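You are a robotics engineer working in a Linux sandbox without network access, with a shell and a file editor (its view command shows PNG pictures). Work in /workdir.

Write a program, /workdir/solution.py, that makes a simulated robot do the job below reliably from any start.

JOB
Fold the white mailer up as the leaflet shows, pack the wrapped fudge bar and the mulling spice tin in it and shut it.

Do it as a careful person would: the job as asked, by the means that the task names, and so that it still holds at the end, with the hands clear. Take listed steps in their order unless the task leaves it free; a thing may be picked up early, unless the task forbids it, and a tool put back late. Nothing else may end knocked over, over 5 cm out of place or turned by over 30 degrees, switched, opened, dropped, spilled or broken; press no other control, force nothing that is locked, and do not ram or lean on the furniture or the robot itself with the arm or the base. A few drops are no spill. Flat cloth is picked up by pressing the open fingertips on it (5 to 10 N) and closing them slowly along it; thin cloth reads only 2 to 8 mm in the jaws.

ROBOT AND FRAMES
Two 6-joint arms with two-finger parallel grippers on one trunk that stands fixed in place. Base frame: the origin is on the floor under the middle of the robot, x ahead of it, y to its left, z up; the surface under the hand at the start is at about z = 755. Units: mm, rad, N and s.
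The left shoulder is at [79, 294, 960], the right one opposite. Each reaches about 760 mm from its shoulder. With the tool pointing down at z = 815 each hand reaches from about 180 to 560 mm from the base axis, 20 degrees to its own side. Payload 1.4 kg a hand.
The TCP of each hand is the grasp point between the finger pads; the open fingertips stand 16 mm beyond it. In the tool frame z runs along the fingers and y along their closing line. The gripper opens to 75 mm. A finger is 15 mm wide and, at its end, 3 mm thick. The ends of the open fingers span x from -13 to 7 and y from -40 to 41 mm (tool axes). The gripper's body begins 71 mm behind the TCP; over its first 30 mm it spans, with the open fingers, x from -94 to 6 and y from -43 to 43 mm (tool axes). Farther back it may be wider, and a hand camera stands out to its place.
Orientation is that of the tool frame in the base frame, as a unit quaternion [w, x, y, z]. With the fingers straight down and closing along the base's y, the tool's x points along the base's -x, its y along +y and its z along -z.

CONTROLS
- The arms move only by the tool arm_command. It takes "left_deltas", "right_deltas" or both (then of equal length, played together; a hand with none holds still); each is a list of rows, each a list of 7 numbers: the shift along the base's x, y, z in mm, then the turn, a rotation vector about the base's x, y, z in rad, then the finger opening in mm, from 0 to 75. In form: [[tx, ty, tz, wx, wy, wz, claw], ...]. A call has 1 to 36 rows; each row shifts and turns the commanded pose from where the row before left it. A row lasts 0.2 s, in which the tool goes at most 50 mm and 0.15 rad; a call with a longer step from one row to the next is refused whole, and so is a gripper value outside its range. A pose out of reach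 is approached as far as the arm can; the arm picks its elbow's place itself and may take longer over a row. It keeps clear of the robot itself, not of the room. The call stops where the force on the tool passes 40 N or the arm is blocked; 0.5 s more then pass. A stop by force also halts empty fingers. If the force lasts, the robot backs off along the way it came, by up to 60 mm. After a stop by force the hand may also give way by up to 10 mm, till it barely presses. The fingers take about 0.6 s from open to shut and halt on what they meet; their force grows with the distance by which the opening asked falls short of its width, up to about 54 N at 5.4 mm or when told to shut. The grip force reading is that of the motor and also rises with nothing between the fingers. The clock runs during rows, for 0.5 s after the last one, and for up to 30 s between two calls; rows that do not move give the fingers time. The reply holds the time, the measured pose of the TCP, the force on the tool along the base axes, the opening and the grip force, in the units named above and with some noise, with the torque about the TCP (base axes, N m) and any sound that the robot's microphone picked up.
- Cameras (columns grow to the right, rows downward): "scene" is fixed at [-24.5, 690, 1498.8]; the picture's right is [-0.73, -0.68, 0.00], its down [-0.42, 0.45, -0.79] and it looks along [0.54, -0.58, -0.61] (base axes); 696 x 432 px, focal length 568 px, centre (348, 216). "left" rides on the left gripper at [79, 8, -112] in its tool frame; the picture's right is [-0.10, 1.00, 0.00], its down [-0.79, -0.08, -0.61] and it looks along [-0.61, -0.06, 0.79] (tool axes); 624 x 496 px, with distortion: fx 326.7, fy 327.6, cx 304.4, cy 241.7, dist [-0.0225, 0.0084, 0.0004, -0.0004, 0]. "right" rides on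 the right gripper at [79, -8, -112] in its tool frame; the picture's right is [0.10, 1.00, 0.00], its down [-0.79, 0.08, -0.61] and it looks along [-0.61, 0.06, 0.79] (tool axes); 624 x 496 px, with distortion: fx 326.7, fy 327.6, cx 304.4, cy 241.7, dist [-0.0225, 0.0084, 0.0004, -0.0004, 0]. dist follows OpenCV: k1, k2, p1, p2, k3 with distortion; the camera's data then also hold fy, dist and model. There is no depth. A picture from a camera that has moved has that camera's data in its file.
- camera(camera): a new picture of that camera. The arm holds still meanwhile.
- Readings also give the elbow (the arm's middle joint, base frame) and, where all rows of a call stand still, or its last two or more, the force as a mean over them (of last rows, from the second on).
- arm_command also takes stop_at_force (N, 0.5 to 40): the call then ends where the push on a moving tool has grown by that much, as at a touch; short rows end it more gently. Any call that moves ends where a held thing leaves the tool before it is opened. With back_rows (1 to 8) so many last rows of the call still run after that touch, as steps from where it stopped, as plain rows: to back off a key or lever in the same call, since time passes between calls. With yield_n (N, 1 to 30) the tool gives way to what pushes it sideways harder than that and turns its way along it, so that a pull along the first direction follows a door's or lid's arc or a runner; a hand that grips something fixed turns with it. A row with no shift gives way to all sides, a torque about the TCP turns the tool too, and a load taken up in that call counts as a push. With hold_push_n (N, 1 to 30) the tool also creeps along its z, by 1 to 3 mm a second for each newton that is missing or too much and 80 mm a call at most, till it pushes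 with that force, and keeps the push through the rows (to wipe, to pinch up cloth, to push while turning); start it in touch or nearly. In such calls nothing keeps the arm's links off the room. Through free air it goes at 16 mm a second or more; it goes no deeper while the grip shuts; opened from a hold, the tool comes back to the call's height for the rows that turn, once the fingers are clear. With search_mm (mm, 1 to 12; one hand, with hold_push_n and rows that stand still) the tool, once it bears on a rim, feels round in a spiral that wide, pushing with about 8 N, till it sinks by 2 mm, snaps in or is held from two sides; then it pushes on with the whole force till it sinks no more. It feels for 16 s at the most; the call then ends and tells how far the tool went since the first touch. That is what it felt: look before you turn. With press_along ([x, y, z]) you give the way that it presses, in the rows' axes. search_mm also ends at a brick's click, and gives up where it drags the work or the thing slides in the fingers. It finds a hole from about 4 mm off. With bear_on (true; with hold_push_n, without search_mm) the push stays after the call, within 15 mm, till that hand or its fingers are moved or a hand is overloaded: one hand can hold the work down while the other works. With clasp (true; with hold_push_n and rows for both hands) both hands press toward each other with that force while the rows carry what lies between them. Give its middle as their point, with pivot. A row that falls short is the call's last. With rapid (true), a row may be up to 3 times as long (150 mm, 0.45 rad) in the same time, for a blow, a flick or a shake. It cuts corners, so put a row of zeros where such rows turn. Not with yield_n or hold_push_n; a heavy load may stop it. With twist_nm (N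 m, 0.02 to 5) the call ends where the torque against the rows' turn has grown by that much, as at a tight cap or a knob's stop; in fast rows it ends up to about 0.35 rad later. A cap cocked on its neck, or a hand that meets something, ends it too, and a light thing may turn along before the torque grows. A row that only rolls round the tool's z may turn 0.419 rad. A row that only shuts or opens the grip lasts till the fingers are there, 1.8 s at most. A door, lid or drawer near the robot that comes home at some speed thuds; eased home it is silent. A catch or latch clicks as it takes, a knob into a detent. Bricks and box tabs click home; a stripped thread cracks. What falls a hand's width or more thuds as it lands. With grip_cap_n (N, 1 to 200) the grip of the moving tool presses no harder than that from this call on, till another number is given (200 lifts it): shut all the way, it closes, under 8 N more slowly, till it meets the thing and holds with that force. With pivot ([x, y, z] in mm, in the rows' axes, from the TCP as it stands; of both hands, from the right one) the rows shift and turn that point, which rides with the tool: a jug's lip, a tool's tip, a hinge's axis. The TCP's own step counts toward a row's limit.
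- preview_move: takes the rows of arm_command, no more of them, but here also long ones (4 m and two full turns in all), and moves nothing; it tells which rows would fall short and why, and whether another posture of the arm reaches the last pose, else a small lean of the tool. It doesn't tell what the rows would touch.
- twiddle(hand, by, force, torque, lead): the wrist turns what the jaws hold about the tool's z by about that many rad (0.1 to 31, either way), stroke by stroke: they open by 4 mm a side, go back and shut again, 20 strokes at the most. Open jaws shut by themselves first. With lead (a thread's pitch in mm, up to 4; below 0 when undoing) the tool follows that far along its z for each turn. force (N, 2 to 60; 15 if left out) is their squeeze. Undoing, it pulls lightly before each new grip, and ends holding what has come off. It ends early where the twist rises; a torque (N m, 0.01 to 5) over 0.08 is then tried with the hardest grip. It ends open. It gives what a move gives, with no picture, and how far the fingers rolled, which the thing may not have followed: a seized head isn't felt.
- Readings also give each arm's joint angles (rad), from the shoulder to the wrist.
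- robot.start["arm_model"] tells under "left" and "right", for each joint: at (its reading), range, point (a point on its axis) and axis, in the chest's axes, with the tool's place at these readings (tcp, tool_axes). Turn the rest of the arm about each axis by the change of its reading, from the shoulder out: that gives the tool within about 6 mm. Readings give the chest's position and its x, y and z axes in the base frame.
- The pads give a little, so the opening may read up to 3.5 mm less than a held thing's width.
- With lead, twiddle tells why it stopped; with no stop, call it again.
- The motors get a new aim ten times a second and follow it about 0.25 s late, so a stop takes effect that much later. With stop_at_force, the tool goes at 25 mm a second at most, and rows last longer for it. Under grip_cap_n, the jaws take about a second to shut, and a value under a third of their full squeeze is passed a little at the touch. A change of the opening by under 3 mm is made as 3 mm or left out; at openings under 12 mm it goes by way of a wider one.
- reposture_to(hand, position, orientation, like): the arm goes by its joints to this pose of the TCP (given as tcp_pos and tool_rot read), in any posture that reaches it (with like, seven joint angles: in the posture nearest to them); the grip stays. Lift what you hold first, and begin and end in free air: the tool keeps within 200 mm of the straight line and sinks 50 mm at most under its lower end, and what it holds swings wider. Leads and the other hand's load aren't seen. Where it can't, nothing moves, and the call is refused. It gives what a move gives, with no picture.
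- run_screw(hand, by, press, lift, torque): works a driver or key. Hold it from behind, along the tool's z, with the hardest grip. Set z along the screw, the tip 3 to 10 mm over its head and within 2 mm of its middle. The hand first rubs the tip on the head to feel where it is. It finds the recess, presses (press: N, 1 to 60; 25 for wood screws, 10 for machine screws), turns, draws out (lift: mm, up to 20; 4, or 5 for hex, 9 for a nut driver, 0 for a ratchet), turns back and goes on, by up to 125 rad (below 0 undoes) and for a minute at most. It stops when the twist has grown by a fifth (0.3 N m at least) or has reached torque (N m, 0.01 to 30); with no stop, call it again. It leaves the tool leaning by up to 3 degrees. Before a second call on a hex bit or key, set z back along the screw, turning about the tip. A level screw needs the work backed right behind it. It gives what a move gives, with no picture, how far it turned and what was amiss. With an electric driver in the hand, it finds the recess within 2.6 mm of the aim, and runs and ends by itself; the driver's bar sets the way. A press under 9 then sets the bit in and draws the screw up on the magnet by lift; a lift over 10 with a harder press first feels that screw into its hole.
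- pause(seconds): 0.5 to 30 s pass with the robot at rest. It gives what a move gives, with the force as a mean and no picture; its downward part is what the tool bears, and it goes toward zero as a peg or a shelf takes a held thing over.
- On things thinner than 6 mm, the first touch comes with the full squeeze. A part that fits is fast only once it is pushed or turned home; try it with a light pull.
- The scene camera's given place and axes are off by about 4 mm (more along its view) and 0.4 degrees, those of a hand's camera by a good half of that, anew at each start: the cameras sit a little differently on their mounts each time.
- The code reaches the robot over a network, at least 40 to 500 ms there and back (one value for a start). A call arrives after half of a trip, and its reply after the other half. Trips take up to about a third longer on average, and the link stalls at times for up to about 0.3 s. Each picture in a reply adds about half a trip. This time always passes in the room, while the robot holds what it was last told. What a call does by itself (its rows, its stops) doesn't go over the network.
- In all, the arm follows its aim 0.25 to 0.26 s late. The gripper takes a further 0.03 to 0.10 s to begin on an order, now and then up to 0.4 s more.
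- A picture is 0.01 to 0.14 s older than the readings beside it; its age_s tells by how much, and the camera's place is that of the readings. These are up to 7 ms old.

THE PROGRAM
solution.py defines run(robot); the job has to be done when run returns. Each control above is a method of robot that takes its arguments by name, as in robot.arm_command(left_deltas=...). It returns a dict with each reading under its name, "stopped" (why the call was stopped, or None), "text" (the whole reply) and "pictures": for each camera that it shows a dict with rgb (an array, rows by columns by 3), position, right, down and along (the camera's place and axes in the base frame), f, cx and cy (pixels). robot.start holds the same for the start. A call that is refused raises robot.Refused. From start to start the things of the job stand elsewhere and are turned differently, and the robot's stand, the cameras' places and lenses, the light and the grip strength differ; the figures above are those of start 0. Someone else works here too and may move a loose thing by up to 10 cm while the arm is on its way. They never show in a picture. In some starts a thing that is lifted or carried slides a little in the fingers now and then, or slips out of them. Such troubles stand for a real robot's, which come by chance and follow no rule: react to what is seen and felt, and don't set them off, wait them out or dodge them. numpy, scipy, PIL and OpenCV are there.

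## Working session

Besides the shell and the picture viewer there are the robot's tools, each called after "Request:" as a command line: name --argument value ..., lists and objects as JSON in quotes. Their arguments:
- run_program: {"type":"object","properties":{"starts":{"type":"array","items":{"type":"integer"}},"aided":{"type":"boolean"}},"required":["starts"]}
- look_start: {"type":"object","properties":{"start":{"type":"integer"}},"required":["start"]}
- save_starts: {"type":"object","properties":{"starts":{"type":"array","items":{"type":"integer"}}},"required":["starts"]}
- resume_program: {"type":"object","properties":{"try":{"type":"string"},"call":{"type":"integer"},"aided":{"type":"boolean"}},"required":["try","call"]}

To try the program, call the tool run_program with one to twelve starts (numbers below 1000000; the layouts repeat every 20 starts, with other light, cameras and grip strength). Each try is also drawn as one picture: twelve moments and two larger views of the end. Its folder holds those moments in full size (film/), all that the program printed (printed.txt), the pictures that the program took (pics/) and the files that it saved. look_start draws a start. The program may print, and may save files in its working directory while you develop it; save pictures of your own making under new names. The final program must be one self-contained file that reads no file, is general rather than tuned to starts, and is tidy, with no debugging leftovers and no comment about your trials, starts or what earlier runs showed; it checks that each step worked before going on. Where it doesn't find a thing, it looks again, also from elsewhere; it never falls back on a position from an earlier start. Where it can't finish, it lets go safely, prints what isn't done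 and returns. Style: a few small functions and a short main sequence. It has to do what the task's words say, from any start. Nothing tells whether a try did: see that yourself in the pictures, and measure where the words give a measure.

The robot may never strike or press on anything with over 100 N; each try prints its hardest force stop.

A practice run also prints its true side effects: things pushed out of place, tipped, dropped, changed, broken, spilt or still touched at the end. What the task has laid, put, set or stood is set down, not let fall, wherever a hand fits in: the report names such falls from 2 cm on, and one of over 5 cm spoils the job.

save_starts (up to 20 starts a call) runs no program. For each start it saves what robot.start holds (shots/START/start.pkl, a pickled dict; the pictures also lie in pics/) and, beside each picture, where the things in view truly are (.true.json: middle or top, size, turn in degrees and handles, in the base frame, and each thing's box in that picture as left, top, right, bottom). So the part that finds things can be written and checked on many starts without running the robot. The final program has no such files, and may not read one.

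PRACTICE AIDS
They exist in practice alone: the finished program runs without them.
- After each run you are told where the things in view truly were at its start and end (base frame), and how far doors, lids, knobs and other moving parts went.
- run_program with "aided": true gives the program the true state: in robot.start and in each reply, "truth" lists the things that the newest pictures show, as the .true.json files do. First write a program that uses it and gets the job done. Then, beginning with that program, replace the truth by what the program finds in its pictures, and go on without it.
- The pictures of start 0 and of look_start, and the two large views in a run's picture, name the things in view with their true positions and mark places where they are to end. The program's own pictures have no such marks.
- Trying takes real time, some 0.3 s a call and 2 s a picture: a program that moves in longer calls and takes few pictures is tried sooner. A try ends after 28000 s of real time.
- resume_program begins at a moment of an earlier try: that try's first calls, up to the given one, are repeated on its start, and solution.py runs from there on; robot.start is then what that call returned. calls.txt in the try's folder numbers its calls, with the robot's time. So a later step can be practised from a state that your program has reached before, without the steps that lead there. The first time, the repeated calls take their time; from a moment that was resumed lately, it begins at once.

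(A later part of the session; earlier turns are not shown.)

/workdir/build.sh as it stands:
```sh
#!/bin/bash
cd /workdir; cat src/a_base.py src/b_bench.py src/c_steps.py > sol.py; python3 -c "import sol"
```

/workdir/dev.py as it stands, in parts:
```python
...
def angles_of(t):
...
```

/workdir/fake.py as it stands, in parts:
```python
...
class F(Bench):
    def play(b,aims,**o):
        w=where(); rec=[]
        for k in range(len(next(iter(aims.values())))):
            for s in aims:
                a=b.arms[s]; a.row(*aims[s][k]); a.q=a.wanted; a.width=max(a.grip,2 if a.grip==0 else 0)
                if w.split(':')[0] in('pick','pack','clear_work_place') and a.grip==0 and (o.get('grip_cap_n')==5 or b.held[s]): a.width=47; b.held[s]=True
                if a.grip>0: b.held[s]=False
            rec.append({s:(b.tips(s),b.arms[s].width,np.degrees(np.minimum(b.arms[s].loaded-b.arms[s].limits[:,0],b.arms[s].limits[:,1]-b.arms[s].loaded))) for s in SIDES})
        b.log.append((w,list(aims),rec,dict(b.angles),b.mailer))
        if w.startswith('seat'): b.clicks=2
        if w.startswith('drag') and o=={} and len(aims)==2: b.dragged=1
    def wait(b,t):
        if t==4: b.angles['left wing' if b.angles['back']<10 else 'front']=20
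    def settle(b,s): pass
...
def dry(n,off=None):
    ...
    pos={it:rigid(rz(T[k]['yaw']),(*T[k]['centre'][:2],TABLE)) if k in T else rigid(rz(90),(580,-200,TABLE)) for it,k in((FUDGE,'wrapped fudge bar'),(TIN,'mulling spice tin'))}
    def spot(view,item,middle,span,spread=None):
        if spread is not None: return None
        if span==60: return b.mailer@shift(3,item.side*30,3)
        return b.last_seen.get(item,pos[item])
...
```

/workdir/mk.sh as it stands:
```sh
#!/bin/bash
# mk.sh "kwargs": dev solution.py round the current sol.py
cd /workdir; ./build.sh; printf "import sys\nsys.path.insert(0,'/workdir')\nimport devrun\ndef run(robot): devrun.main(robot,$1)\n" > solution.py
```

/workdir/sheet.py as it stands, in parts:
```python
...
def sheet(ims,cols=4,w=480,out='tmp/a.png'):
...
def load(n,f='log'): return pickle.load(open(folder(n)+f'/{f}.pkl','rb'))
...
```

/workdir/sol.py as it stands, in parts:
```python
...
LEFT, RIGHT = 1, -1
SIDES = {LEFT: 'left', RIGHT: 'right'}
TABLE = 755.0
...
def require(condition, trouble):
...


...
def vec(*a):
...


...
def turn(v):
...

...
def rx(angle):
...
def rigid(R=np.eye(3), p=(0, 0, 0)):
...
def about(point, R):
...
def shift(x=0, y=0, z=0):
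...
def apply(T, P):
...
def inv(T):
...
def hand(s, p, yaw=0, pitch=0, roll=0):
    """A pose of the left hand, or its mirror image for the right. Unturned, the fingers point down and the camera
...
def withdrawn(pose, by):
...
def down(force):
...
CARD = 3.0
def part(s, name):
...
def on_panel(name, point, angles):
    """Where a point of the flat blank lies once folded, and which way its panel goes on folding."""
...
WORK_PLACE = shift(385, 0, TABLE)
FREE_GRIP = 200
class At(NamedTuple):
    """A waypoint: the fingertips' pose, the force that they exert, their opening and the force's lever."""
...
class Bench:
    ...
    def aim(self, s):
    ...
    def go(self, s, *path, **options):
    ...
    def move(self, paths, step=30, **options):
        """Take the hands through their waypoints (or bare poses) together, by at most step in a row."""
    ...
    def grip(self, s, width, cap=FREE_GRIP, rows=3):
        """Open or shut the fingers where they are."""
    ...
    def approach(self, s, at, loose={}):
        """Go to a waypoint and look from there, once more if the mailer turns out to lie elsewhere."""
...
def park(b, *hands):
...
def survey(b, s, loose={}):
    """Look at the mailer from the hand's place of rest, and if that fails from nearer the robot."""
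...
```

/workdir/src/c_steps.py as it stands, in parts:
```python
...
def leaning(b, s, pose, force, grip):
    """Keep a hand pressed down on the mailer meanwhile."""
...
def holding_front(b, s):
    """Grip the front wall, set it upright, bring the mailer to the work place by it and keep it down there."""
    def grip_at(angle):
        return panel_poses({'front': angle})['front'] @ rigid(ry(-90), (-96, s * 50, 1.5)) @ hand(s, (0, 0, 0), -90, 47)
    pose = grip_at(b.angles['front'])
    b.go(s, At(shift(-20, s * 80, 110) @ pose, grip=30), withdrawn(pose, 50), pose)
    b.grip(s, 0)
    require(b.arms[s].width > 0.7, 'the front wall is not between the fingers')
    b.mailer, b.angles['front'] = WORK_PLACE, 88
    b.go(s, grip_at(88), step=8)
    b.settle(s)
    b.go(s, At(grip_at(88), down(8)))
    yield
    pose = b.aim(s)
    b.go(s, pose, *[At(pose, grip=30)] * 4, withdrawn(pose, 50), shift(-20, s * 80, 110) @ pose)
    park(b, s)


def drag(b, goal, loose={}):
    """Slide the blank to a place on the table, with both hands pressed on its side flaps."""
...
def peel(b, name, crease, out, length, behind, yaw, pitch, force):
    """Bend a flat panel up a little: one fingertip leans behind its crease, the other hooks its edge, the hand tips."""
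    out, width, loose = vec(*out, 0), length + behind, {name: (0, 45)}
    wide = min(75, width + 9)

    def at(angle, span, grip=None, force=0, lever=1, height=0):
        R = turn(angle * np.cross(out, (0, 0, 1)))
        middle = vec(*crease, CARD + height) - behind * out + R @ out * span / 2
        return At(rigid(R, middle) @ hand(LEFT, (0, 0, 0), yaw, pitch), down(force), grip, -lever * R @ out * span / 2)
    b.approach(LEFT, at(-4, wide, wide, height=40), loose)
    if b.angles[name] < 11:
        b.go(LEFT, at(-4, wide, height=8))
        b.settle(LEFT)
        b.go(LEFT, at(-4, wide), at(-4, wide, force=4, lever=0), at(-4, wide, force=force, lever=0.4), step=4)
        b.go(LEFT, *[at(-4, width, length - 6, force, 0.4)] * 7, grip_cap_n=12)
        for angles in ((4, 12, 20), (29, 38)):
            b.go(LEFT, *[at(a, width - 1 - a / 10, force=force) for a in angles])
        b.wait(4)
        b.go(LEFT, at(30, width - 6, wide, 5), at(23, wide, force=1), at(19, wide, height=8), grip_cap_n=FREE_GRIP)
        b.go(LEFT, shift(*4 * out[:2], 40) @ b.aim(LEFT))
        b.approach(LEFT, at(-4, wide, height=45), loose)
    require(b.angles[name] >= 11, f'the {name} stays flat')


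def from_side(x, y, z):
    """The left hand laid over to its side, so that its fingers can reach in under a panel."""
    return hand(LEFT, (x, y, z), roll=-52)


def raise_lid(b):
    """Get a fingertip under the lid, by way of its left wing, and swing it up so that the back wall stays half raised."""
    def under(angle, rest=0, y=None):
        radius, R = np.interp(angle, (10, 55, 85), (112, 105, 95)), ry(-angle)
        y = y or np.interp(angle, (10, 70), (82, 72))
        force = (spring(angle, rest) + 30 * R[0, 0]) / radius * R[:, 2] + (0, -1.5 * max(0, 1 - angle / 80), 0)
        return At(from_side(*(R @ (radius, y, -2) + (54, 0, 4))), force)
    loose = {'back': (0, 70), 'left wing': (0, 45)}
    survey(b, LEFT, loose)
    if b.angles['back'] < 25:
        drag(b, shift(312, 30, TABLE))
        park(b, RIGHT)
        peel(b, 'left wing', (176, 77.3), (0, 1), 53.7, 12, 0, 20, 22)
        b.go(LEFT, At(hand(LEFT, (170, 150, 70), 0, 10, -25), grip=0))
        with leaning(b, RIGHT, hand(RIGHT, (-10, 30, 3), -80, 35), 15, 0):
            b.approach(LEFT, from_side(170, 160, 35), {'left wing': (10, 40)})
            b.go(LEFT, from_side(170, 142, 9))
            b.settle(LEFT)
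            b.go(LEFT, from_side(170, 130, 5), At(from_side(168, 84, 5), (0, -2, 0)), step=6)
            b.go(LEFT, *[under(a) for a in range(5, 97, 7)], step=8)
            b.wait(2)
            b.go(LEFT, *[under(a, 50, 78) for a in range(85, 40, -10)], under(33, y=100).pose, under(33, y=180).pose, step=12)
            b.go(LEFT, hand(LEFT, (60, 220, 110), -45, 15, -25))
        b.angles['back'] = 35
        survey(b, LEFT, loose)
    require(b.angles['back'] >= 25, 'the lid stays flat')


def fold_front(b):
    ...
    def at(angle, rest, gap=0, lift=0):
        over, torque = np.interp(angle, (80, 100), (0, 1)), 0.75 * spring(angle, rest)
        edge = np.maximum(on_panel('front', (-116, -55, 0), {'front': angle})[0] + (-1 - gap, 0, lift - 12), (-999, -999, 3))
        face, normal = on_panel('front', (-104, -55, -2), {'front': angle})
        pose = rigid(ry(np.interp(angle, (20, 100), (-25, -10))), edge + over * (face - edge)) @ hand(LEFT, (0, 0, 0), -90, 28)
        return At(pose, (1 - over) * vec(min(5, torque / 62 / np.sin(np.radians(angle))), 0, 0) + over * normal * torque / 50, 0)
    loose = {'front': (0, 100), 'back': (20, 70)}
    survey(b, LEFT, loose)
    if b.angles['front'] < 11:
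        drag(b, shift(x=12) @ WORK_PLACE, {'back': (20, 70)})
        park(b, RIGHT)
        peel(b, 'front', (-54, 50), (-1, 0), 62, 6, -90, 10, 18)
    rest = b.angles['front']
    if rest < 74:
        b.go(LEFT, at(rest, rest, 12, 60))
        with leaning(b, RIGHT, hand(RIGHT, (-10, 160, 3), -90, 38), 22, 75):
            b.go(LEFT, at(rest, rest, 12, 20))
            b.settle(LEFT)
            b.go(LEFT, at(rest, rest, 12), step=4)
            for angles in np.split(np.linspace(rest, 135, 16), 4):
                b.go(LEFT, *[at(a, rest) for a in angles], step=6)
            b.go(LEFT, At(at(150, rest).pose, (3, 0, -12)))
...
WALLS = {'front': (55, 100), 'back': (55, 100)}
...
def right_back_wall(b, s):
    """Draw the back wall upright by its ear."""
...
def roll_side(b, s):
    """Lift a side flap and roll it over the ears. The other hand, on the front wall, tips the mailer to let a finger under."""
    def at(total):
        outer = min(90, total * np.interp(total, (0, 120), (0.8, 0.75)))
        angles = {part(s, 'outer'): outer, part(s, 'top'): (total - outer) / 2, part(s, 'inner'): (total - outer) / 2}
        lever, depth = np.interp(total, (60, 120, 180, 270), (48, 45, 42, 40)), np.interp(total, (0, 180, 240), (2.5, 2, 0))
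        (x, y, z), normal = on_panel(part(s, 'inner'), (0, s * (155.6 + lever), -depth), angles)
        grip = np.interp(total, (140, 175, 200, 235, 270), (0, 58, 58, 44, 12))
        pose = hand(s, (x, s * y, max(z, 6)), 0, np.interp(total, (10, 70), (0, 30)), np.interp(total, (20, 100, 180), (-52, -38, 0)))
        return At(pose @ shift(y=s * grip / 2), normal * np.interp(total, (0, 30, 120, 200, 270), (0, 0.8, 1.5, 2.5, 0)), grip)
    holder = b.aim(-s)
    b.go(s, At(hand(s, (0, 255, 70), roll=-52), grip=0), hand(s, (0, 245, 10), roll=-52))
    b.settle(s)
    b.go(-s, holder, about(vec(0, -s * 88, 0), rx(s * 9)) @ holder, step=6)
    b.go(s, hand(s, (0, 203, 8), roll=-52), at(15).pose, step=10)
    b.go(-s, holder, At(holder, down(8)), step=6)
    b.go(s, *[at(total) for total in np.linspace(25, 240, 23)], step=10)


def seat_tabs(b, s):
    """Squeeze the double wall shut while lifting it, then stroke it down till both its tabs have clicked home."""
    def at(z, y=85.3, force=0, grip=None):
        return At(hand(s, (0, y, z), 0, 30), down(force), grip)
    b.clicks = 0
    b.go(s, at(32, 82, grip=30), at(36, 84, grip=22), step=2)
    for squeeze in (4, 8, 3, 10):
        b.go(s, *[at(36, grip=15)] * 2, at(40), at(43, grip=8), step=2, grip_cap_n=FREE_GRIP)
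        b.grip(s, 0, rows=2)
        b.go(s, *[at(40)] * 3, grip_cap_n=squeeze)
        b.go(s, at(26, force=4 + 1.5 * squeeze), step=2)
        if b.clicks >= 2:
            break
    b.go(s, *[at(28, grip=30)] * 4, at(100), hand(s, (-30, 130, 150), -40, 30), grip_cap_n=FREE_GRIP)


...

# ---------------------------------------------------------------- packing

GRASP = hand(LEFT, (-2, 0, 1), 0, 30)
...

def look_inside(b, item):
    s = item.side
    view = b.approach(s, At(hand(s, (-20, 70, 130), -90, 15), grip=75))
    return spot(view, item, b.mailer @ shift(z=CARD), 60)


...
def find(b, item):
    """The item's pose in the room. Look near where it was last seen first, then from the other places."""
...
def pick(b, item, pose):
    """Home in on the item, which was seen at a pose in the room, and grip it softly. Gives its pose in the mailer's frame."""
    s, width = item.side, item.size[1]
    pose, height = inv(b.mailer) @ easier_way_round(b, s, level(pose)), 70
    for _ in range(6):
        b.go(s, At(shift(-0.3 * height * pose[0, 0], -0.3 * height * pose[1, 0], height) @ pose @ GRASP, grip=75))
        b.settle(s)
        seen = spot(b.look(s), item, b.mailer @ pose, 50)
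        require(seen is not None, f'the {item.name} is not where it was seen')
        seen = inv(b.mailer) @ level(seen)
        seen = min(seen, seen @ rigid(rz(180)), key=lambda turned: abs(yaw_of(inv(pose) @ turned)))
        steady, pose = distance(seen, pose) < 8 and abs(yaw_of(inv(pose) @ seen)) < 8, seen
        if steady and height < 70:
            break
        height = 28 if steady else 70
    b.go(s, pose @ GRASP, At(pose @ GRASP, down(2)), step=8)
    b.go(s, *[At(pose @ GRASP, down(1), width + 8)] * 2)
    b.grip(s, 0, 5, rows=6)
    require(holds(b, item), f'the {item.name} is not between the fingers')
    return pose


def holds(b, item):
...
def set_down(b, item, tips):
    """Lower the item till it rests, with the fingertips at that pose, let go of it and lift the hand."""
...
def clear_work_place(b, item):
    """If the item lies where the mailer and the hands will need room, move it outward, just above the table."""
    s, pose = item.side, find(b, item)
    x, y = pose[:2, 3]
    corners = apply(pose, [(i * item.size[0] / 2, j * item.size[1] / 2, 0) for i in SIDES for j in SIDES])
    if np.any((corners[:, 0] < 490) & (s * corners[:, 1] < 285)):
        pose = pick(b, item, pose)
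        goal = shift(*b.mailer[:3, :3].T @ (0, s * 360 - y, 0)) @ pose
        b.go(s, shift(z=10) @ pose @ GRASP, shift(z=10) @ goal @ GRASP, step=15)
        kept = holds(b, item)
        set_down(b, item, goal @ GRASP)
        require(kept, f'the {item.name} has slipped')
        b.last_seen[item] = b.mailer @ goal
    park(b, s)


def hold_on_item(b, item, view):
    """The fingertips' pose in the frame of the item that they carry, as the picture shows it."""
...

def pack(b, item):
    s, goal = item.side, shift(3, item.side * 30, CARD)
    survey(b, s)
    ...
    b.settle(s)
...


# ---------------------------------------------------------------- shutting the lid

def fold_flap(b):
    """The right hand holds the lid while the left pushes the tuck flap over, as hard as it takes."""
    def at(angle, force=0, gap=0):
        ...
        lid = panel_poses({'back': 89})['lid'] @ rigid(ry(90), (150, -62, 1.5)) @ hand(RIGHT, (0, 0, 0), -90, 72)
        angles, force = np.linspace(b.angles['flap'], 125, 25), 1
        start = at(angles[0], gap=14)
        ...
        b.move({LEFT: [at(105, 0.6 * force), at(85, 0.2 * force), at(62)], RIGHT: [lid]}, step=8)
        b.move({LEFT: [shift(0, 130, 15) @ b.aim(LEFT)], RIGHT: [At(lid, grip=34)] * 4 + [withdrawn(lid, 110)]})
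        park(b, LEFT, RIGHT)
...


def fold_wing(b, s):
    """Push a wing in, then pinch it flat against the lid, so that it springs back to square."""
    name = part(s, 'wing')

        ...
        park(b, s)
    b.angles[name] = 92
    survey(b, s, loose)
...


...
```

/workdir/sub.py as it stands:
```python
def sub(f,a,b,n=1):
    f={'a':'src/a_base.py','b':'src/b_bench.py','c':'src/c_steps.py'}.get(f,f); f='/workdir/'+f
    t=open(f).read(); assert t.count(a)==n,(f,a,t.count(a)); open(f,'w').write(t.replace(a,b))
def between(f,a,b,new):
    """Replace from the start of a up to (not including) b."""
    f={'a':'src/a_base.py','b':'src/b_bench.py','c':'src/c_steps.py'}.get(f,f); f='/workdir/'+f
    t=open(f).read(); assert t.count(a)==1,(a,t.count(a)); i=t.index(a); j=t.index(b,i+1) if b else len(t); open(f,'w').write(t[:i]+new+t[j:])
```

```bash
cd /workdir && python3 tmp/calls.py "[('63_1',366,392)]" "M LW flap lid"; python3 sheet.py 63_1 "[61,62]" 2 560
```

```text
63_1
366 fold_wing:1258 L[ 43.  82. 106.] tr[-0.  0. -1.] w46.3/47 F0 M384,3,0 y-1 LW=90 lid=-1  
367 fold_wing:1259 L[ 41. 162. 106.] tr[ 2.  0. -1.] w46.3/47 F0 M384,3,1 y-1 LW=90  
368 fold_wing:1260 L[-10. 150. 192.] tr[ 0.  0. -2.] w0.0/0 F40 M384,3,1 y-1 LW=90 lid=-1  
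369 holding_f:811 R[ -57. -113.   93.] tr[-2.  1. -2.] w30.4/30 F0 M384,3,0 y-1 flap=74 LW=90 lid=-1  
370 holding_f:812 R[  -9. -153.  188.] tr[-1.  3.  2.] w0.0/0 F36 M384,3,0 y-1 flap=74 LW=90 lid=-1  
371 fold_wing:1262 L[-10. 149. 192.] tr[ 0.  1. -2.] w0.0/0 F40 M384,3,0 y-1 flap=74 LW=90 lid=-1  
373 fold_wing:1248 L[-12. 149. 190.] tr[ 2.  1. -0.] w0.0/0 F40 M384,3,0 y-1 flap=74 LW=90 lid=-1  
375 holding_f:802 L[-35.  37.  69.] tr[-20.  13. -25.] w34.0/34 F0 M401,-38,0 y-2 flap=74 LW=90 lid=-1  
376 holding_f:803 L[-33.  33.  68.] tr[-22.  17. -25.] w0.0/0 F40 M403,-40,0 y-3 flap=74 LW=90 lid=-1  
377 let_go:714 L[-31.  31.  72.] tr[-2.  2. -3.] w12.0/12 F0 M403,-40,0 y-3 flap=74 LW=90 lid=-1  
378 let_go:715 L[-38.  87. 115.] tr[ 1.  0. -3.] w12.0/12 F0 M403,-40,0 y-3 flap=74 LW=90 lid=-1  
379 let_go:717 L[-12. 150. 190.] tr[2. 0. 0.] w0.0/0 F40 M403,-40,0 y-3 flap=74 LW=90 lid=-1  
380 let_go:717 R[  -7. -152.  189.] tr[-3.  2.  1.] w0.0/0 F36 M403,-40,0 y-3 flap=74 LW=90 lid=-1  
381 fold_wing:1248 L[-12. 150. 190.] tr[ 2.  0. -0.] w0.0/0 F40 M403,-40,0 y-3 flap=74 LW=90 lid=-1  
383 fold_wing:1248 L[-10. 151. 190.] tr[-0. -1. -0.] w0.0/0 F40 M403,-40,0 y-3 flap=74 LW=90 lid=-1  
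385 holding_f:802 L[-34.  39.  70.] tr[-20.  11. -26.] w33.9/34 F0 M419,-82,0 y-4 flap=74 LW=90 lid=-1  
386 holding_f:803 L[-32.  34.  69.] tr[-22.  16. -26.] w0.0/0 F41 M421,-84,0 y-5 flap=74 LW=90  
387 let_go:714 L[-29.  33.  73.] tr[-4.  1. -4.] w12.0/12 F0 M418,-81,0 y-3 flap=74 LW=90  
388 let_go:715 L[-37.  88. 114.] tr[ 1.  0. -1.] w12.0/12 F0 M417,-81,0 y-3 flap=74 LW=90  
389 let_go:717 L[-12. 149. 190.] tr[2. 1. 0.] w0.0/0 F40 M417,-81,0 y-3 flap=74 LW=90  
390 let_go:717 R[  -9. -151.  190.] tr[-1.  1. -0.] w0.0/0 F36 M417,-81,0 y-3 flap=74 LW=90  
```

View /workdir/tmp/a.png

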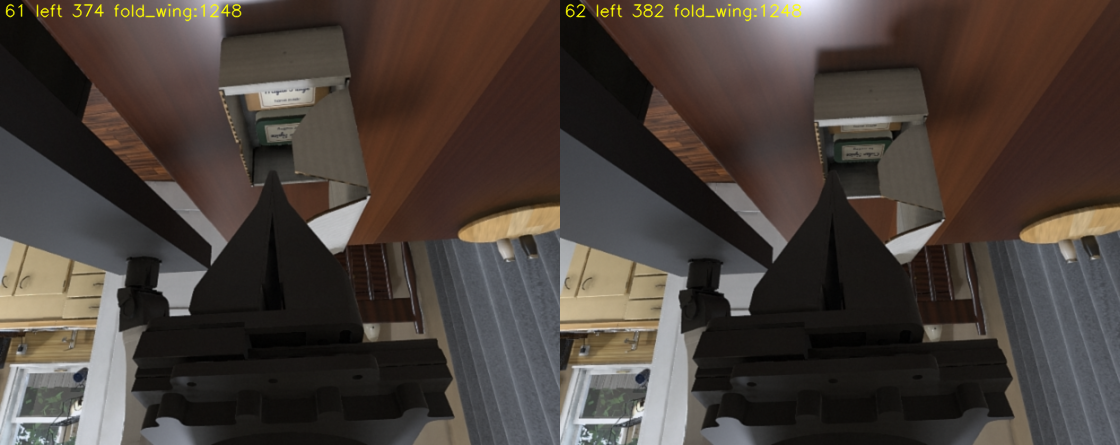

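```bash
cd /workdir && python3 - <<'EOF'
import sys,glob,os; sys.path.insert(0,'/workdir')
import sheet,numpy as np,sol
from dev import *
np.set_printoptions(precision=0,suppress=True,linewidth=200)
for f in sorted(glob.glob('runs/06[0-3]_*')):
    if not os.path.exists(f+'/calls.pkl'): continue
    C=[c for c in sheet.load(f[6:8]+'_'+f.split('start')[1],'calls') if c['at'].startswith('seat_tabs')]
    for c in C:
        r=c['reply']; A=angles_of(r['truth']); h='left' if 'left_deltas' in c['kw'] else 'right'; s=1 if h=='left' else -1
        if c['push'][s][0][2]<-3 or 'click' in r['text']:
            print(f[5:],c['n'],h[0],c['at'][-4:],c['tips'][s][:3,3],f"w{r[h+'_width']:.1f} F{r[h+'_finger_force']:.0f} Fz{r[h+'_wrist_force'][2]:.0f}",*[f"{A.get(k,np.nan):.0f}" for k in('front','back',h+' outer',h+' top',h+' inner')],'CLICK'*r['text'].count('click'))
EOF
```

```text
060_start1 294 l 1053 [-3. 83. 36.] w9.2 F6 Fz7 91 89 90 68 112 
060_start1 297 l 1053 [-3. 83. 26.] w9.3 F7 Fz9 91 89 90 67 113 
060_start1 303 l 1053 [-7. 87. 26.] w9.3 F7 Fz6 91 89 90 67 113 
060_start1 306 l 1053 [-8. 87. 20.] w9.5 F7 Fz12 91 89 90 67 113 
060_start1 315 l 1053 [-12.  90.  22.] w9.4 F7 Fz3 91 89 90 66 114 
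060_start1 318 l 1053 [-14.  91.  15.] w9.7 F8 Fz12 91 89 90 66 114 
061_start1 247 l 1054 [-4. 86. 22.] w9.7 F7 Fz9 88 88 90 82 98 CLICKCLICK
063_start0 283 r 1057 [-55. -59.  40.] w2.5 F54 Fz8 88 86 1 0 nan 
063_start0 287 l 1060 [-5. 86. 31.] w8.7 F28 Fz16 88 86 90 75 106 
063_start0 291 l 1060 [-10.  87.  19.] w9.5 F10 Fz13 88 88 90 84 97 CLICKCLICK
063_start0 317 r 1060 [  4. -78.  37.] w15.7 F7 Fz13 87 88 89 88 77 
063_start0 321 r 1060 [  0. -84.  27.] w9.8 F11 Fz15 87 88 90 84 96 CLICKCLICK
063_start1 245 l 1060 [-1. 83. 25.] w9.5 F8 Fz11 88 88 90 81 99 CLICKCLICK
063_start1 269 r 1060 [ -4. -86.  19.] w9.5 F4 Fz6 88 89 90 82 98 CLICKCLICK
063_start3 246 l 1060 [-3. 85. 34.] w8.7 F34 Fz18 87 84 90 70 110 
063_start3 250 l 1060 [-8. 87. 16.] w9.5 F9 Fz12 88 88 90 84 96 CLICKCLICK
063_start3 275 r 1060 [ -1. -83.  24.] w9.5 F6 Fz9 88 89 90 82 99 CLICKCLICK
063_start5 259 l 1060 [-1. 83. 35.] w8.8 F21 Fz18 87 86 90 70 110 
063_start5 263 l 1060 [-4. 84. 33.] w8.8 F23 Fz23 87 86 90 73 107 
063_start5 267 l 1060 [-5. 84. 34.] w8.8 F24 Fz18 87 86 90 69 111 
063_start5 271 l 1060 [-7. 87. 29.] w8.7 F30 Fz26 87 86 90 69 111 
063_start5 298 l 1060 [-8. 87. 17.] w0.0 F36 Fz8 88 86 11 51 66 
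063_start5 302 l 1060 [-27. 103.   5.] w0.0 F39 Fz11 87 86 0 49 65 
063_start5 306 l 1060 [-24. 100.   6.] w0.0 F38 Fz4 87 78 0 47 63 
063_start5 310 l 1060 [-32. 105.   4.] w0.0 F38 Fz15 87 78 -0 47 63 
063_start8 264 l 1060 [-6. 86. 22.] w9.6 F5 Fz10 88 88 90 82 99 CLICKCLICK
063_start8 287 r 1060 [ -1. -82.  34.] w8.8 F25 Fz16 89 88 90 69 111 
063_start8 291 r 1060 [ -6. -84.  30.] w8.8 F22 Fz22 89 88 90 70 110 
063_start8 295 r 1060 [ -5. -84.  32.] w8.8 F33 Fz16 89 88 90 69 111 
063_start8 299 r 1060 [ -9. -86.  19.] w9.6 F12 Fz16 89 88 90 82 98 CLICKCLICK
```

```bash
cd /workdir && python3 - <<'EOF'
import sys,glob,os; sys.path.insert(0,'/workdir')
import sheet,numpy as np,sol
from dev import *
for f in sorted(glob.glob('runs/06[13]_*')):
    if not os.path.exists(f+'/calls.pkl'): continue
    C=[c for c in sheet.load(f[6:8]+'_'+f.split('start')[1],'calls') if c['at'].startswith('seat_tabs')]
    last=0
    for c in C[:26]:
        r=c['reply']; A=angles_of(r['truth']); h='left' if 'left_deltas' in c['kw'] else 'right'; s=1 if h=='left' else -1
        if c['n']>last+1: print('\n'+f[5:],h[0],end=': ')
        last=c['n']
        print(f"[{c['kw'][h+'_deltas'][-1][-1]:.0f}{'c%d'%c['kw']['grip_cap_n'] if c['kw'].get('grip_cap_n',200)<200 else ''}{'v' if c['push'][s][0][2]<-3 else ''} w{r[h+'_width']:.1f} F{r[h+'_finger_force']:.0f} T{A.get(h+' top',0):.0f}{'!'*r['text'].count('click')}]",end='')
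EOF
```

```text
061_start1 l: [22 w22.0 F2 T98][22 w22.0 F2 T98]
061_start1 l: [8 w9.4 F17 T69]
061_start1 l: [0 w8.7 F52 T76]
061_start1 l: [0c4 w9.4 F6 T76]
061_start1 l: [0v w9.7 F7 T82!!]
061_start1 l: [30 w30.4 F0 T83]
061_start1 l: [30 w30.4 F0 T83]
063_start0 l: [22 w21.0 F3 T93][8 w16.5 F1 T74][0v w2.5 F54 T0][8 w8.7 F28 T75][0 w8.7 F28 T75][0c4 w8.7 F28 T75][0v w8.7 F28 T75][8 w9.2 F9 T78][0 w8.7 F54 T77][0c8 w9.2 F9 T78][0v w9.5 F10 T84!!][30 w30.5 F0 T83]
063_start0 r: [22 w20.7 F2 T95][8 w14.3 F46 T89][0 w14.0 F46 T88][0c4 w14.8 F7 T88][0v w15.7 F7 T88][8 w8.7 F39 T71][0 w8.7 F39 T71][0c8 w8.7 F39 T71][0v w9.8 F11 T84!!][30 w29.4 F0 T83]
063_start1 l: [22 w20.8 F5 T96][8 w9.2 F6 T70][0 w8.5 F52 T70][0c4 w9.2 F6 T70][0v w9.5 F8 T81!!][30 w30.4 F0 T81]
063_start1 r: [22 w20.7 F4 T98][8 w9.1 F9 T68][0 w8.5 F53 T68][0c4 w9.2 F6 T68][0v w9.5 F4 T82!!][30 w30.5 F0 T82]
063_start3 l: [22 w20.2 F2 T95][8 w8.7 F34 T70][0 w8.7 F34 T70][0c4 w8.7 F33 T70][0v w8.7 F34 T70][8 w9.0 F16 T72][0 w8.7 F50 T72][0c8 w9.2 F11 T72][0v w9.5 F9 T84!!][30 w30.4 F0 T82]
063_start3 r: [22 w21.1 F1 T93][8 w9.2 F18 T73][0 w8.7 F50 T73][0c4 w9.4 F8 T73][0v w9.5 F6 T82!!][30 w29.6 F0 T81]
063_start5 l: [22 w20.6 F2 T97][8 w8.8 F21 T69][0 w8.8 F21 T69][0c4 w8.8 F21 T69][0v w8.8 F21 T70][8 w8.8 F23 T68][0 w8.8 F23 T68][0c8 w8.8 F23 T68][0v w8.8 F23 T73][8 w8.8 F24 T69][0 w8.8 F24 T69][0c3 w8.8 F24 T69][0v w8.8 F24 T69][8 w8.7 F31 T69][0 w8.7 F30 T69][0c10 w8.7 F31 T69][0v w8.7 F30 T69][30 w29.8 F0 T50]
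063_start5 l: [22 w22.1 F0 T66][8 w8.2 F0 T51][0 w0.0 F37 T51][0c4 w0.0 F36 T51][0v w0.0 F36 T51][8 w8.0 F0 T50][0 w0.0 F38 T50][0c8 w0.0 F38 T50]
063_start8 l: [22 w20.8 F2 T95][8 w8.8 F12 T69][0 w8.4 F58 T69][0c4 w9.2 F7 T69][0v w9.6 F5 T82!!][30 w30.4 F0 T81]
063_start8 r: [22 w20.0 F2 T89][8 w8.8 F26 T68][0 w8.8 F26 T68][0c4 w8.8 F26 T68][0v w8.8 F25 T69][8 w8.8 F21 T69][0 w8.8 F22 T69][0c8 w8.8 F22 T69][0v w8.8 F22 T70][8 w8.8 F33 T69][0 w8.8 F34 T69][0c3 w8.8 F33 T69][0v w8.8 F33 T69][8 w8.4 F50 T69][0 w8.4 F58 T69][0c10 w8.8 F15 T69][0v w9.6 F12 T82!!][30 w29.6 F0 T80]
```

```bash
cd /workdir && cat > tmp/ed.py <<'EOF'
import sys; sys.path.insert(0,'/workdir')
from sub import *
# holder
sub('c',"(-96, s * 50, 1.5)) @ hand(s, (0, 0, 0), -90, 47)","(-98, s * 41, 1.5)) @ hand(s, (0, 0, 0), -90, 45)")
sub('c',"At(shift(-20, s * 80, 110) @ pose, grip=30), withdrawn(pose, 50), pose)","At(shift(-12, s * 70, 100) @ pose, grip=32), withdrawn(pose, 50), pose)")
sub('c',"withdrawn(pose, 50), shift(-20, s * 80, 110) @ pose)","withdrawn(pose, 50), shift(-12, s * 70, 100) @ pose)")
# peel
between('c',"    out, width, loose = vec(*out, 0)","def from_side",'''    out, width = vec(*out, 0), length + behind
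    wide = min(75, width + 9)

    def at(angle, span, grip=None, force=0, lever=1, height=0):
        R = turn(angle * np.cross(out, (0, 0, 1)))
        middle = vec(*crease, CARD + height) - behind * out + R @ out * span / 2
        return At(rigid(R, middle) @ hand(LEFT, (0, 0, 0), yaw, pitch), down(force), grip, -lever * R @ out * span / 2)
    b.approach(LEFT, at(-4, wide, wide, height=40))
    b.go(LEFT, at(-4, wide, height=8))
    b.settle(LEFT)
    b.go(LEFT, at(-4, wide), at(-4, wide, force=4, lever=0), at(-4, wide, force=force, lever=0.4), step=4)
    b.go(LEFT, *[at(-4, width, length - 6, force, 0.4)] * 7, grip_cap_n=12)
    for angles in ((4, 12, 20), (29, 38)):
        b.go(LEFT, *[at(a, width - 1 - a / 10, force=force) for a in angles])
    b.wait(4)
    b.go(LEFT, at(30, width - 6, wide, 5), at(23, wide, force=1), at(19, wide, height=8), grip_cap_n=FREE_GRIP)
    b.go(LEFT, shift(*4 * out[:2], 40) @ b.aim(LEFT))
    b.angles[name] = 16


''')
between('c',"    loose = {'back': (0, 70), 'left wing': (0, 45)}","            b.go(LEFT, from_side(170, 142, 9))","""    survey(b, LEFT, {'back': (0, 70)})
    if b.angles['back'] < 25:
        drag(b, shift(312, 30, TABLE))
        park(b, RIGHT)
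        if b.angles['left wing'] < 10:
            peel(b, 'left wing', (176, 77.3), (0, 1), 53.7, 12, 0, 20, 22)
        b.go(LEFT, At(hand(LEFT, (170, 150, 70), 0, 10, -25), grip=0))
        with leaning(b, RIGHT, hand(RIGHT, (-10, 30, 3), -80, 35), 15, 0):
            b.approach(LEFT, from_side(170, 160, 35), {'left wing': (0, 45)})
            require(b.angles['left wing'] >= 10, 'the left wing stays flat')
""")
sub('c',"""        b.angles['back'] = 35
        survey(b, LEFT, loose)""","""        b.angles['back'] = 42
        survey(b, LEFT, {'back': (0, 70), 'left wing': (0, 45)})""")
sub('c',"""    if b.angles['front'] < 11:
        drag(b, shift(x=12) @ WORK_PLACE, {'back': (20, 70)})
        park(b, RIGHT)
        peel(b, 'front', (-54, 50), (-1, 0), 62, 6, -90, 10, 18)
    rest = b.angles['front']
""","""    if b.angles['front'] < 10:
        drag(b, shift(x=12) @ WORK_PLACE, {'back': (20, 70)})
        park(b, RIGHT)
        peel(b, 'front', (-54, 50), (-1, 0), 62, 6, -90, 10, 18)
        survey(b, LEFT, loose)
    rest = b.angles['front']
    require(rest >= 10, 'the front wall stays flat')
""")
# side walls
between('c',"    holder = b.aim(-s)\n","def seat_tabs",'''    if b.angles[part(s, 'outer')] < 25:
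        holder = b.aim(-s)
        b.go(s, At(hand(s, (0, 255, 70), roll=-52), grip=0), hand(s, (0, 245, 10), roll=-52))
        b.settle(s)
        b.go(-s, holder, about(vec(0, -s * 88, 0), rx(s * 9)) @ holder, step=6)
        b.go(s, hand(s, (0, 203, 8), roll=-52), at(15).pose, step=10)
        b.go(-s, holder, At(holder, down(8)), step=6)
        b.go(s, *[at(total) for total in np.linspace(25, 240, 23)], step=10)
    else:
        b.go(s, At(hand(s, (0, 160, 130), 0, 30, -40), grip=75), hand(s, (0, 140, 58), 0, 30, -40))
        b.go(s, hand(s, (0, 62, 58), 0, 30, -40), *[at(total) for total in (210, 220, 230, 240)], step=8)
    b.angles.update({part(s, 'outer'): 51, part(s, 'top'): 50, part(s, 'inner'): 66})


''')
sub('c','''"""Lift a side flap and roll it over the ears. The other hand, on the front wall, tips the mailer to let a finger under."""''',
'''"""Lift a side flap and roll it over the ears; the other hand tips the mailer to let a finger under it.
    A flap that has sprung half open is taken between the open fingers instead."""''')
between('c',"    for squeeze in (4, 8, 3, 10):","# ---------------------------------------------------------------- packing",'''    for squeeze in (5, 8, 4, 10, 6):
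        b.go(s, *[at(36, grip=15)] * 2, at(41), *[at(43, grip=0)] * 3, step=2, grip_cap_n=FREE_GRIP)
        b.go(s, *[at(40)] * 3, grip_cap_n=squeeze)
        b.go(s, at(26, force=4 + 1.5 * squeeze), step=2)
        if b.clicks >= 2:
            b.angles.update({'front': 88, 'back': 89, part(s, 'front ear'): 90, part(s, 'back ear'): 90,
                             part(s, 'outer'): 90, part(s, 'top'): 82, part(s, 'inner'): 98})
            break
    b.go(s, *[at(28, grip=30)] * 4, at(100), hand(s, (-30, 130, 150), -40, 30), grip_cap_n=FREE_GRIP)


def lock_side(b, s):
    name = part(s, 'outer')
    loose = {**WALLS, name: (0, 92)}
    survey(b, -s, WALLS)
    with holding_front(b, -s):
        survey(b, s, loose)
        if b.angles['back'] < 80 and b.angles[name] < 25:
            right_back_wall(b, s)
            survey(b, s, loose)
        if b.angles[name] <= 80:
            roll_side(b, s)
            seat_tabs(b, s)
        survey(b, s, {**loose, part(s, 'inner'): (-50, 105)})
    require(b.angles[name] > 80, f'the {SIDES[s]} side wall does not lock')


''')
# packing
sub('c',"""    b.go(s, pose @ GRASP, At(pose @ GRASP, down(2)), step=8)
    b.go(s, *[At(pose @ GRASP, down(1), width + 8)] * 2)
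""","""    b.go(s, At(pose @ GRASP, grip=width + 16), At(pose @ GRASP, down(2)), step=6)
    b.go(s, *[At(pose @ GRASP, down(1), width + 8)] * 2)
""")
sub('c',"""def look_inside(b, item):
    s = item.side
    view = b.approach(s, At(hand(s, (-20, 70, 130), -90, 15), grip=75))
    return spot(view, item, b.mailer @ shift(z=CARD), 60)
""","""def corners(item, pose):
    return apply(pose, [(i * item.size[0] / 2, j * item.size[1] / 2, 0) for i in SIDES for j in SIDES])[:, :2].T


def look_inside(b, item):
    \"\"\"The item's pose in the room if it lies in the mailer, and whether it leaves room for the rest there.\"\"\"
    s = item.side
    view = b.approach(s, At(hand(s, (-20, 70, 130), -90, 15), grip=75))
    pose = spot(view, item, b.mailer @ shift(z=CARD), 60)
    park(b, s)
    if pose is None:
        return None, False
    x, y = corners(item, inv(b.mailer) @ pose)
    return pose, x.min() > -49 and x.max() < 58 and (s * y).min() > -1 and (s * y).max() < 75
""")
sub('c',"""    x, y = pose[:2, 3]
    corners = apply(pose, [(i * item.size[0] / 2, j * item.size[1] / 2, 0) for i in SIDES for j in SIDES])
    if np.any((corners[:, 0] < 490) & (s * corners[:, 1] < 285)):
        pose = pick(b, item, pose)
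        goal = shift(*b.mailer[:3, :3].T @ (0, s * 360 - y, 0)) @ pose
""","""    x, y = corners(item, pose)
    if np.any((x < 490) & (s * y < 285)):
        pose = pick(b, item, pose)
        goal = shift(*b.mailer[:3, :3].T @ (0, s * 360 - (b.mailer @ pose)[1, 3], 0)) @ pose
""")
between('c',"def pack(b, item):","# ---------------------------------------------------------------- shutting",'''def carry_in(b, item, pose):
    """Carry the item from its pose to its place in the mailer; if the mailer is lost from sight, put it back."""
    s, goal, origin = item.side, shift(3, item.side * 30, CARD), b.mailer @ pose
    beside = shift(-25, s * 240, 95) @ GRASP
    b.go(s, shift(z=20) @ pose @ GRASP, shift(z=75) @ pose @ GRASP, beside, shift(x=-25, z=90) @ goal @ GRASP, step=25)
    try:
        hold = hold_on_item(b, item, b.approach(s, shift(z=75) @ goal @ GRASP))
    except Stuck:
        if holds(b, item):
            b.go(s, beside, shift(z=75) @ inv(b.mailer) @ origin @ GRASP, step=25)
            set_down(b, item, inv(b.mailer) @ origin @ GRASP)
        raise
    b.go(s, shift(z=40) @ goal @ hold, step=10)
    b.settle(s)
    set_down(b, item, goal @ hold)
    park(b, s)


def pack(b, item):
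    survey(b, item.side)
    pose, in_place = look_inside(b, item)
    if not in_place:
        carry_in(b, item, pick(b, item, find(b, item) if pose is None else pose))
        require(look_inside(b, item)[1], f'the {item.name} does not lie in its place')


''')
# flap
sub('c','''the left pushes the tuck flap over, as hard as it takes."""''','''the left pushes the tuck flap over; its crease is stiff till it breaks in."""''')
between('c',"        angles, force = np.linspace(b.angles['flap'], 125, 25), 1","        b.move({LEFT: [shift(0, 130, 15)","""        start = at(min(0, b.angles['flap']), gap=14)
        path = [at(a, np.interp(a, (0, 30, 60, 90), (0, 5, 5, 3.5))) for a in range(0, 126, 5)]
        b.move({s: [hand(s, (20, 230, 160), -90, 55)] for s in SIDES})
        b.move({RIGHT: [At(withdrawn(lid, 110), grip=34), lid], LEFT: [shift(0, 90, 10) @ start.pose, start]})
        b.settle(LEFT)
        b.grip(RIGHT, 0)
        b.move({LEFT: path, RIGHT: [At(lid, -p.force * (0.7, 1, 0)) for p in path]}, step=5)
        b.wait(4)
        b.move({LEFT: [at(105, 2), at(85, 0.7), at(62)], RIGHT: [lid]}, step=8)
""")
# wing
between('c','''    """Push a wing in, then pinch it''',"    b.angles[name] = 92",'''    """Push a wing in by its edge, then pinch it flat against the lid, so that it springs back to square."""
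    name = part(s, 'wing')

    def front_tip(x, y, yaw=-90, grip=50):
        return At(hand(s, (x, y, 105), yaw, 75) @ shift(y=s * grip / 2), grip=grip)

    def at(angle, rest):
        load = np.interp(angle, (60, 105), (3.5, 0)) * (rest < 90)
        (x, y, _), normal = on_panel(name, (157, s * 114.3, 0), {'back': 89.5 + load, 'lid': load, name: angle})
        force = normal * np.interp(angle - rest, (0, 30, 110, 140), (0, 1.8, 2.5, 0))
        return front_tip(x, s * y, grip=np.interp(angle, (120, 150), (66, 58)) - x)._replace(force=force)
    loose = {'lid': (-12, 20), name: (-10, 115)}
    survey(b, -s)
    with holding_front(b, -s):
        survey(b, s, loose)
        b.go(s, At(hand(s, (30, 220, 140), -90, 55), grip=50), front_tip(80, 170, -75), front_tip(80, 104, -75))
        b.settle(s)
        b.go(s, front_tip(50, 104, -75), front_tip(7, 101, -75), step=5)
        for angles in np.split(np.linspace(70, 158, 10), 2):
            b.go(s, *[at(a, 0) for a in angles], step=8)
        b.wait(6)
        b.go(s, *[at(a, 93) for a in (140, 120, 100, 85)], step=8)
        b.go(s, shift(y=s * 80) @ b.aim(s))
        park(b, s)
''')
sub('fake.py',"if w.split(':')[0] in('pick','pack','clear_work_place')","if w.split(':')[0] in('pick','carry_in','clear_work_place')")
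sub('fake.py',"        if span==60: return b.mailer@shift(3,item.side*30,3)","        if span==60: looks.append(item); return b.mailer@shift(3,item.side*30,3) if looks.count(item)>1 else None")
sub('fake.py',"    def spot(view","    looks=[]\n    def spot(view")
sub('fake.py',"        if t==4: b.angles['left wing' if b.angles['back']<10 else 'front']=20","        pass")
EOF
python3 tmp/ed.py && ./build.sh && python3 fake.py r 0 2 5 10 13 17 18 | cut -c1-300 && python3 fake.py c 3 2>&1 | grep -E "holding_front|fold_wing|carry|roll|seat|pick" | sort -u | cut -c1-220
```

```text
start 0 calls 285 rows 1959
  limits
start 2 calls 294 rows 1999
  limits; find_mailer:782R J4:4
start 5 calls 285 rows 1961
  limits
start 10 calls 285 rows 1969
  limits
start 13 calls 285 rows 1957
  limits
start 17 calls 294 rows 2018
  limits; find_mailer:782L J4:3
start 18 calls 294 rows 2022
  limits; find_mailer:782R J4:5
   carry_in:1242 {'L body/flap': 8}
   carry_in:1242 {'R body/flap': 8}
   fold_wing:1300 {'L fin-1/left wing': 4}
   fold_wing:1300 {'R fin+1/right wing': 4}
   fold_wing:1302 {'L fin-1/left wing': 1, 'L fin+1/left wing': 2}
   fold_wing:1302 {'R fin+1/right wing': 1}
   fold_wing:1304 {'L body/left wing': -10, 'L fin+1/lid': 0, 'L fin+1/flap': 1}
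   fold_wing:1304 {'L fin+1/left wing': -3, 'L fin+1/lid': 8}
   fold_wing:1304 {'R fin-1/lid': 0, 'R body/right wing': -10, 'R fin-1/flap': 1}
   fold_wing:1304 {'R fin-1/right wing': -3, 'R fin-1/lid': 8}
   fold_wing:1306 {'L fin+1/lid': 2, 'L fin+1/flap': 6, 'L body/left wing': -4, 'L fin+1/left wing': 8}
   fold_wing:1306 {'R fin-1/lid': 2, 'R fin-1/flap': 6, 'R body/right wing': -4, 'R fin-1/right wing': 8}
   holding_front:828 {'R fin-1/front': 4}
   roll_side:1069 {'L fin-1/left top': 7, 'L fin-1/left inner': 8}
   seat_tabs:1084 {'L fin+1/left inner': -4, 'L fin-1/left inner': -6}
   seat_tabs:1084 {'R fin-1/right inner': -5, 'R fin+1/right inner': -6}
   seat_tabs:1086 {'L fin-1/left inner': -5}
   seat_tabs:1086 {'R fin+1/right inner': -5}
   seat_tabs:1088 {'L fin-1/left inner': -7, 'L fin+1/left inner': -5}
   seat_tabs:1088 {'R fin+1/right inner': -5, 'R body/right wing': 8, 'R fin-1/right inner': -6}
```

```bash
cd /workdir && cat > tmp/ed.py <<'EOF'
import sys; sys.path.insert(0,'/workdir')
from sub import *
sub('c',"""        b.go(s, *[at(40)] * 3, grip_cap_n=squeeze)
""","""        if b.arms[s].width < 6.5:
            break
        b.go(s, *[at(40)] * 3, grip_cap_n=squeeze)
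""")
sub('fake.py',"                if a.grip>0: b.held[s]=False","                if w.startswith('seat') and a.grip==0: a.width=9\n                if a.grip>0: b.held[s]=False")
EOF
python3 tmp/ed.py && ./mk.sh "tries=3" && python3 fake.py r 1 | cut -c1-300; rm -rf src_065; cp -r src src_065
```

```text
start 1 calls 285 rows 1929
  limits
```

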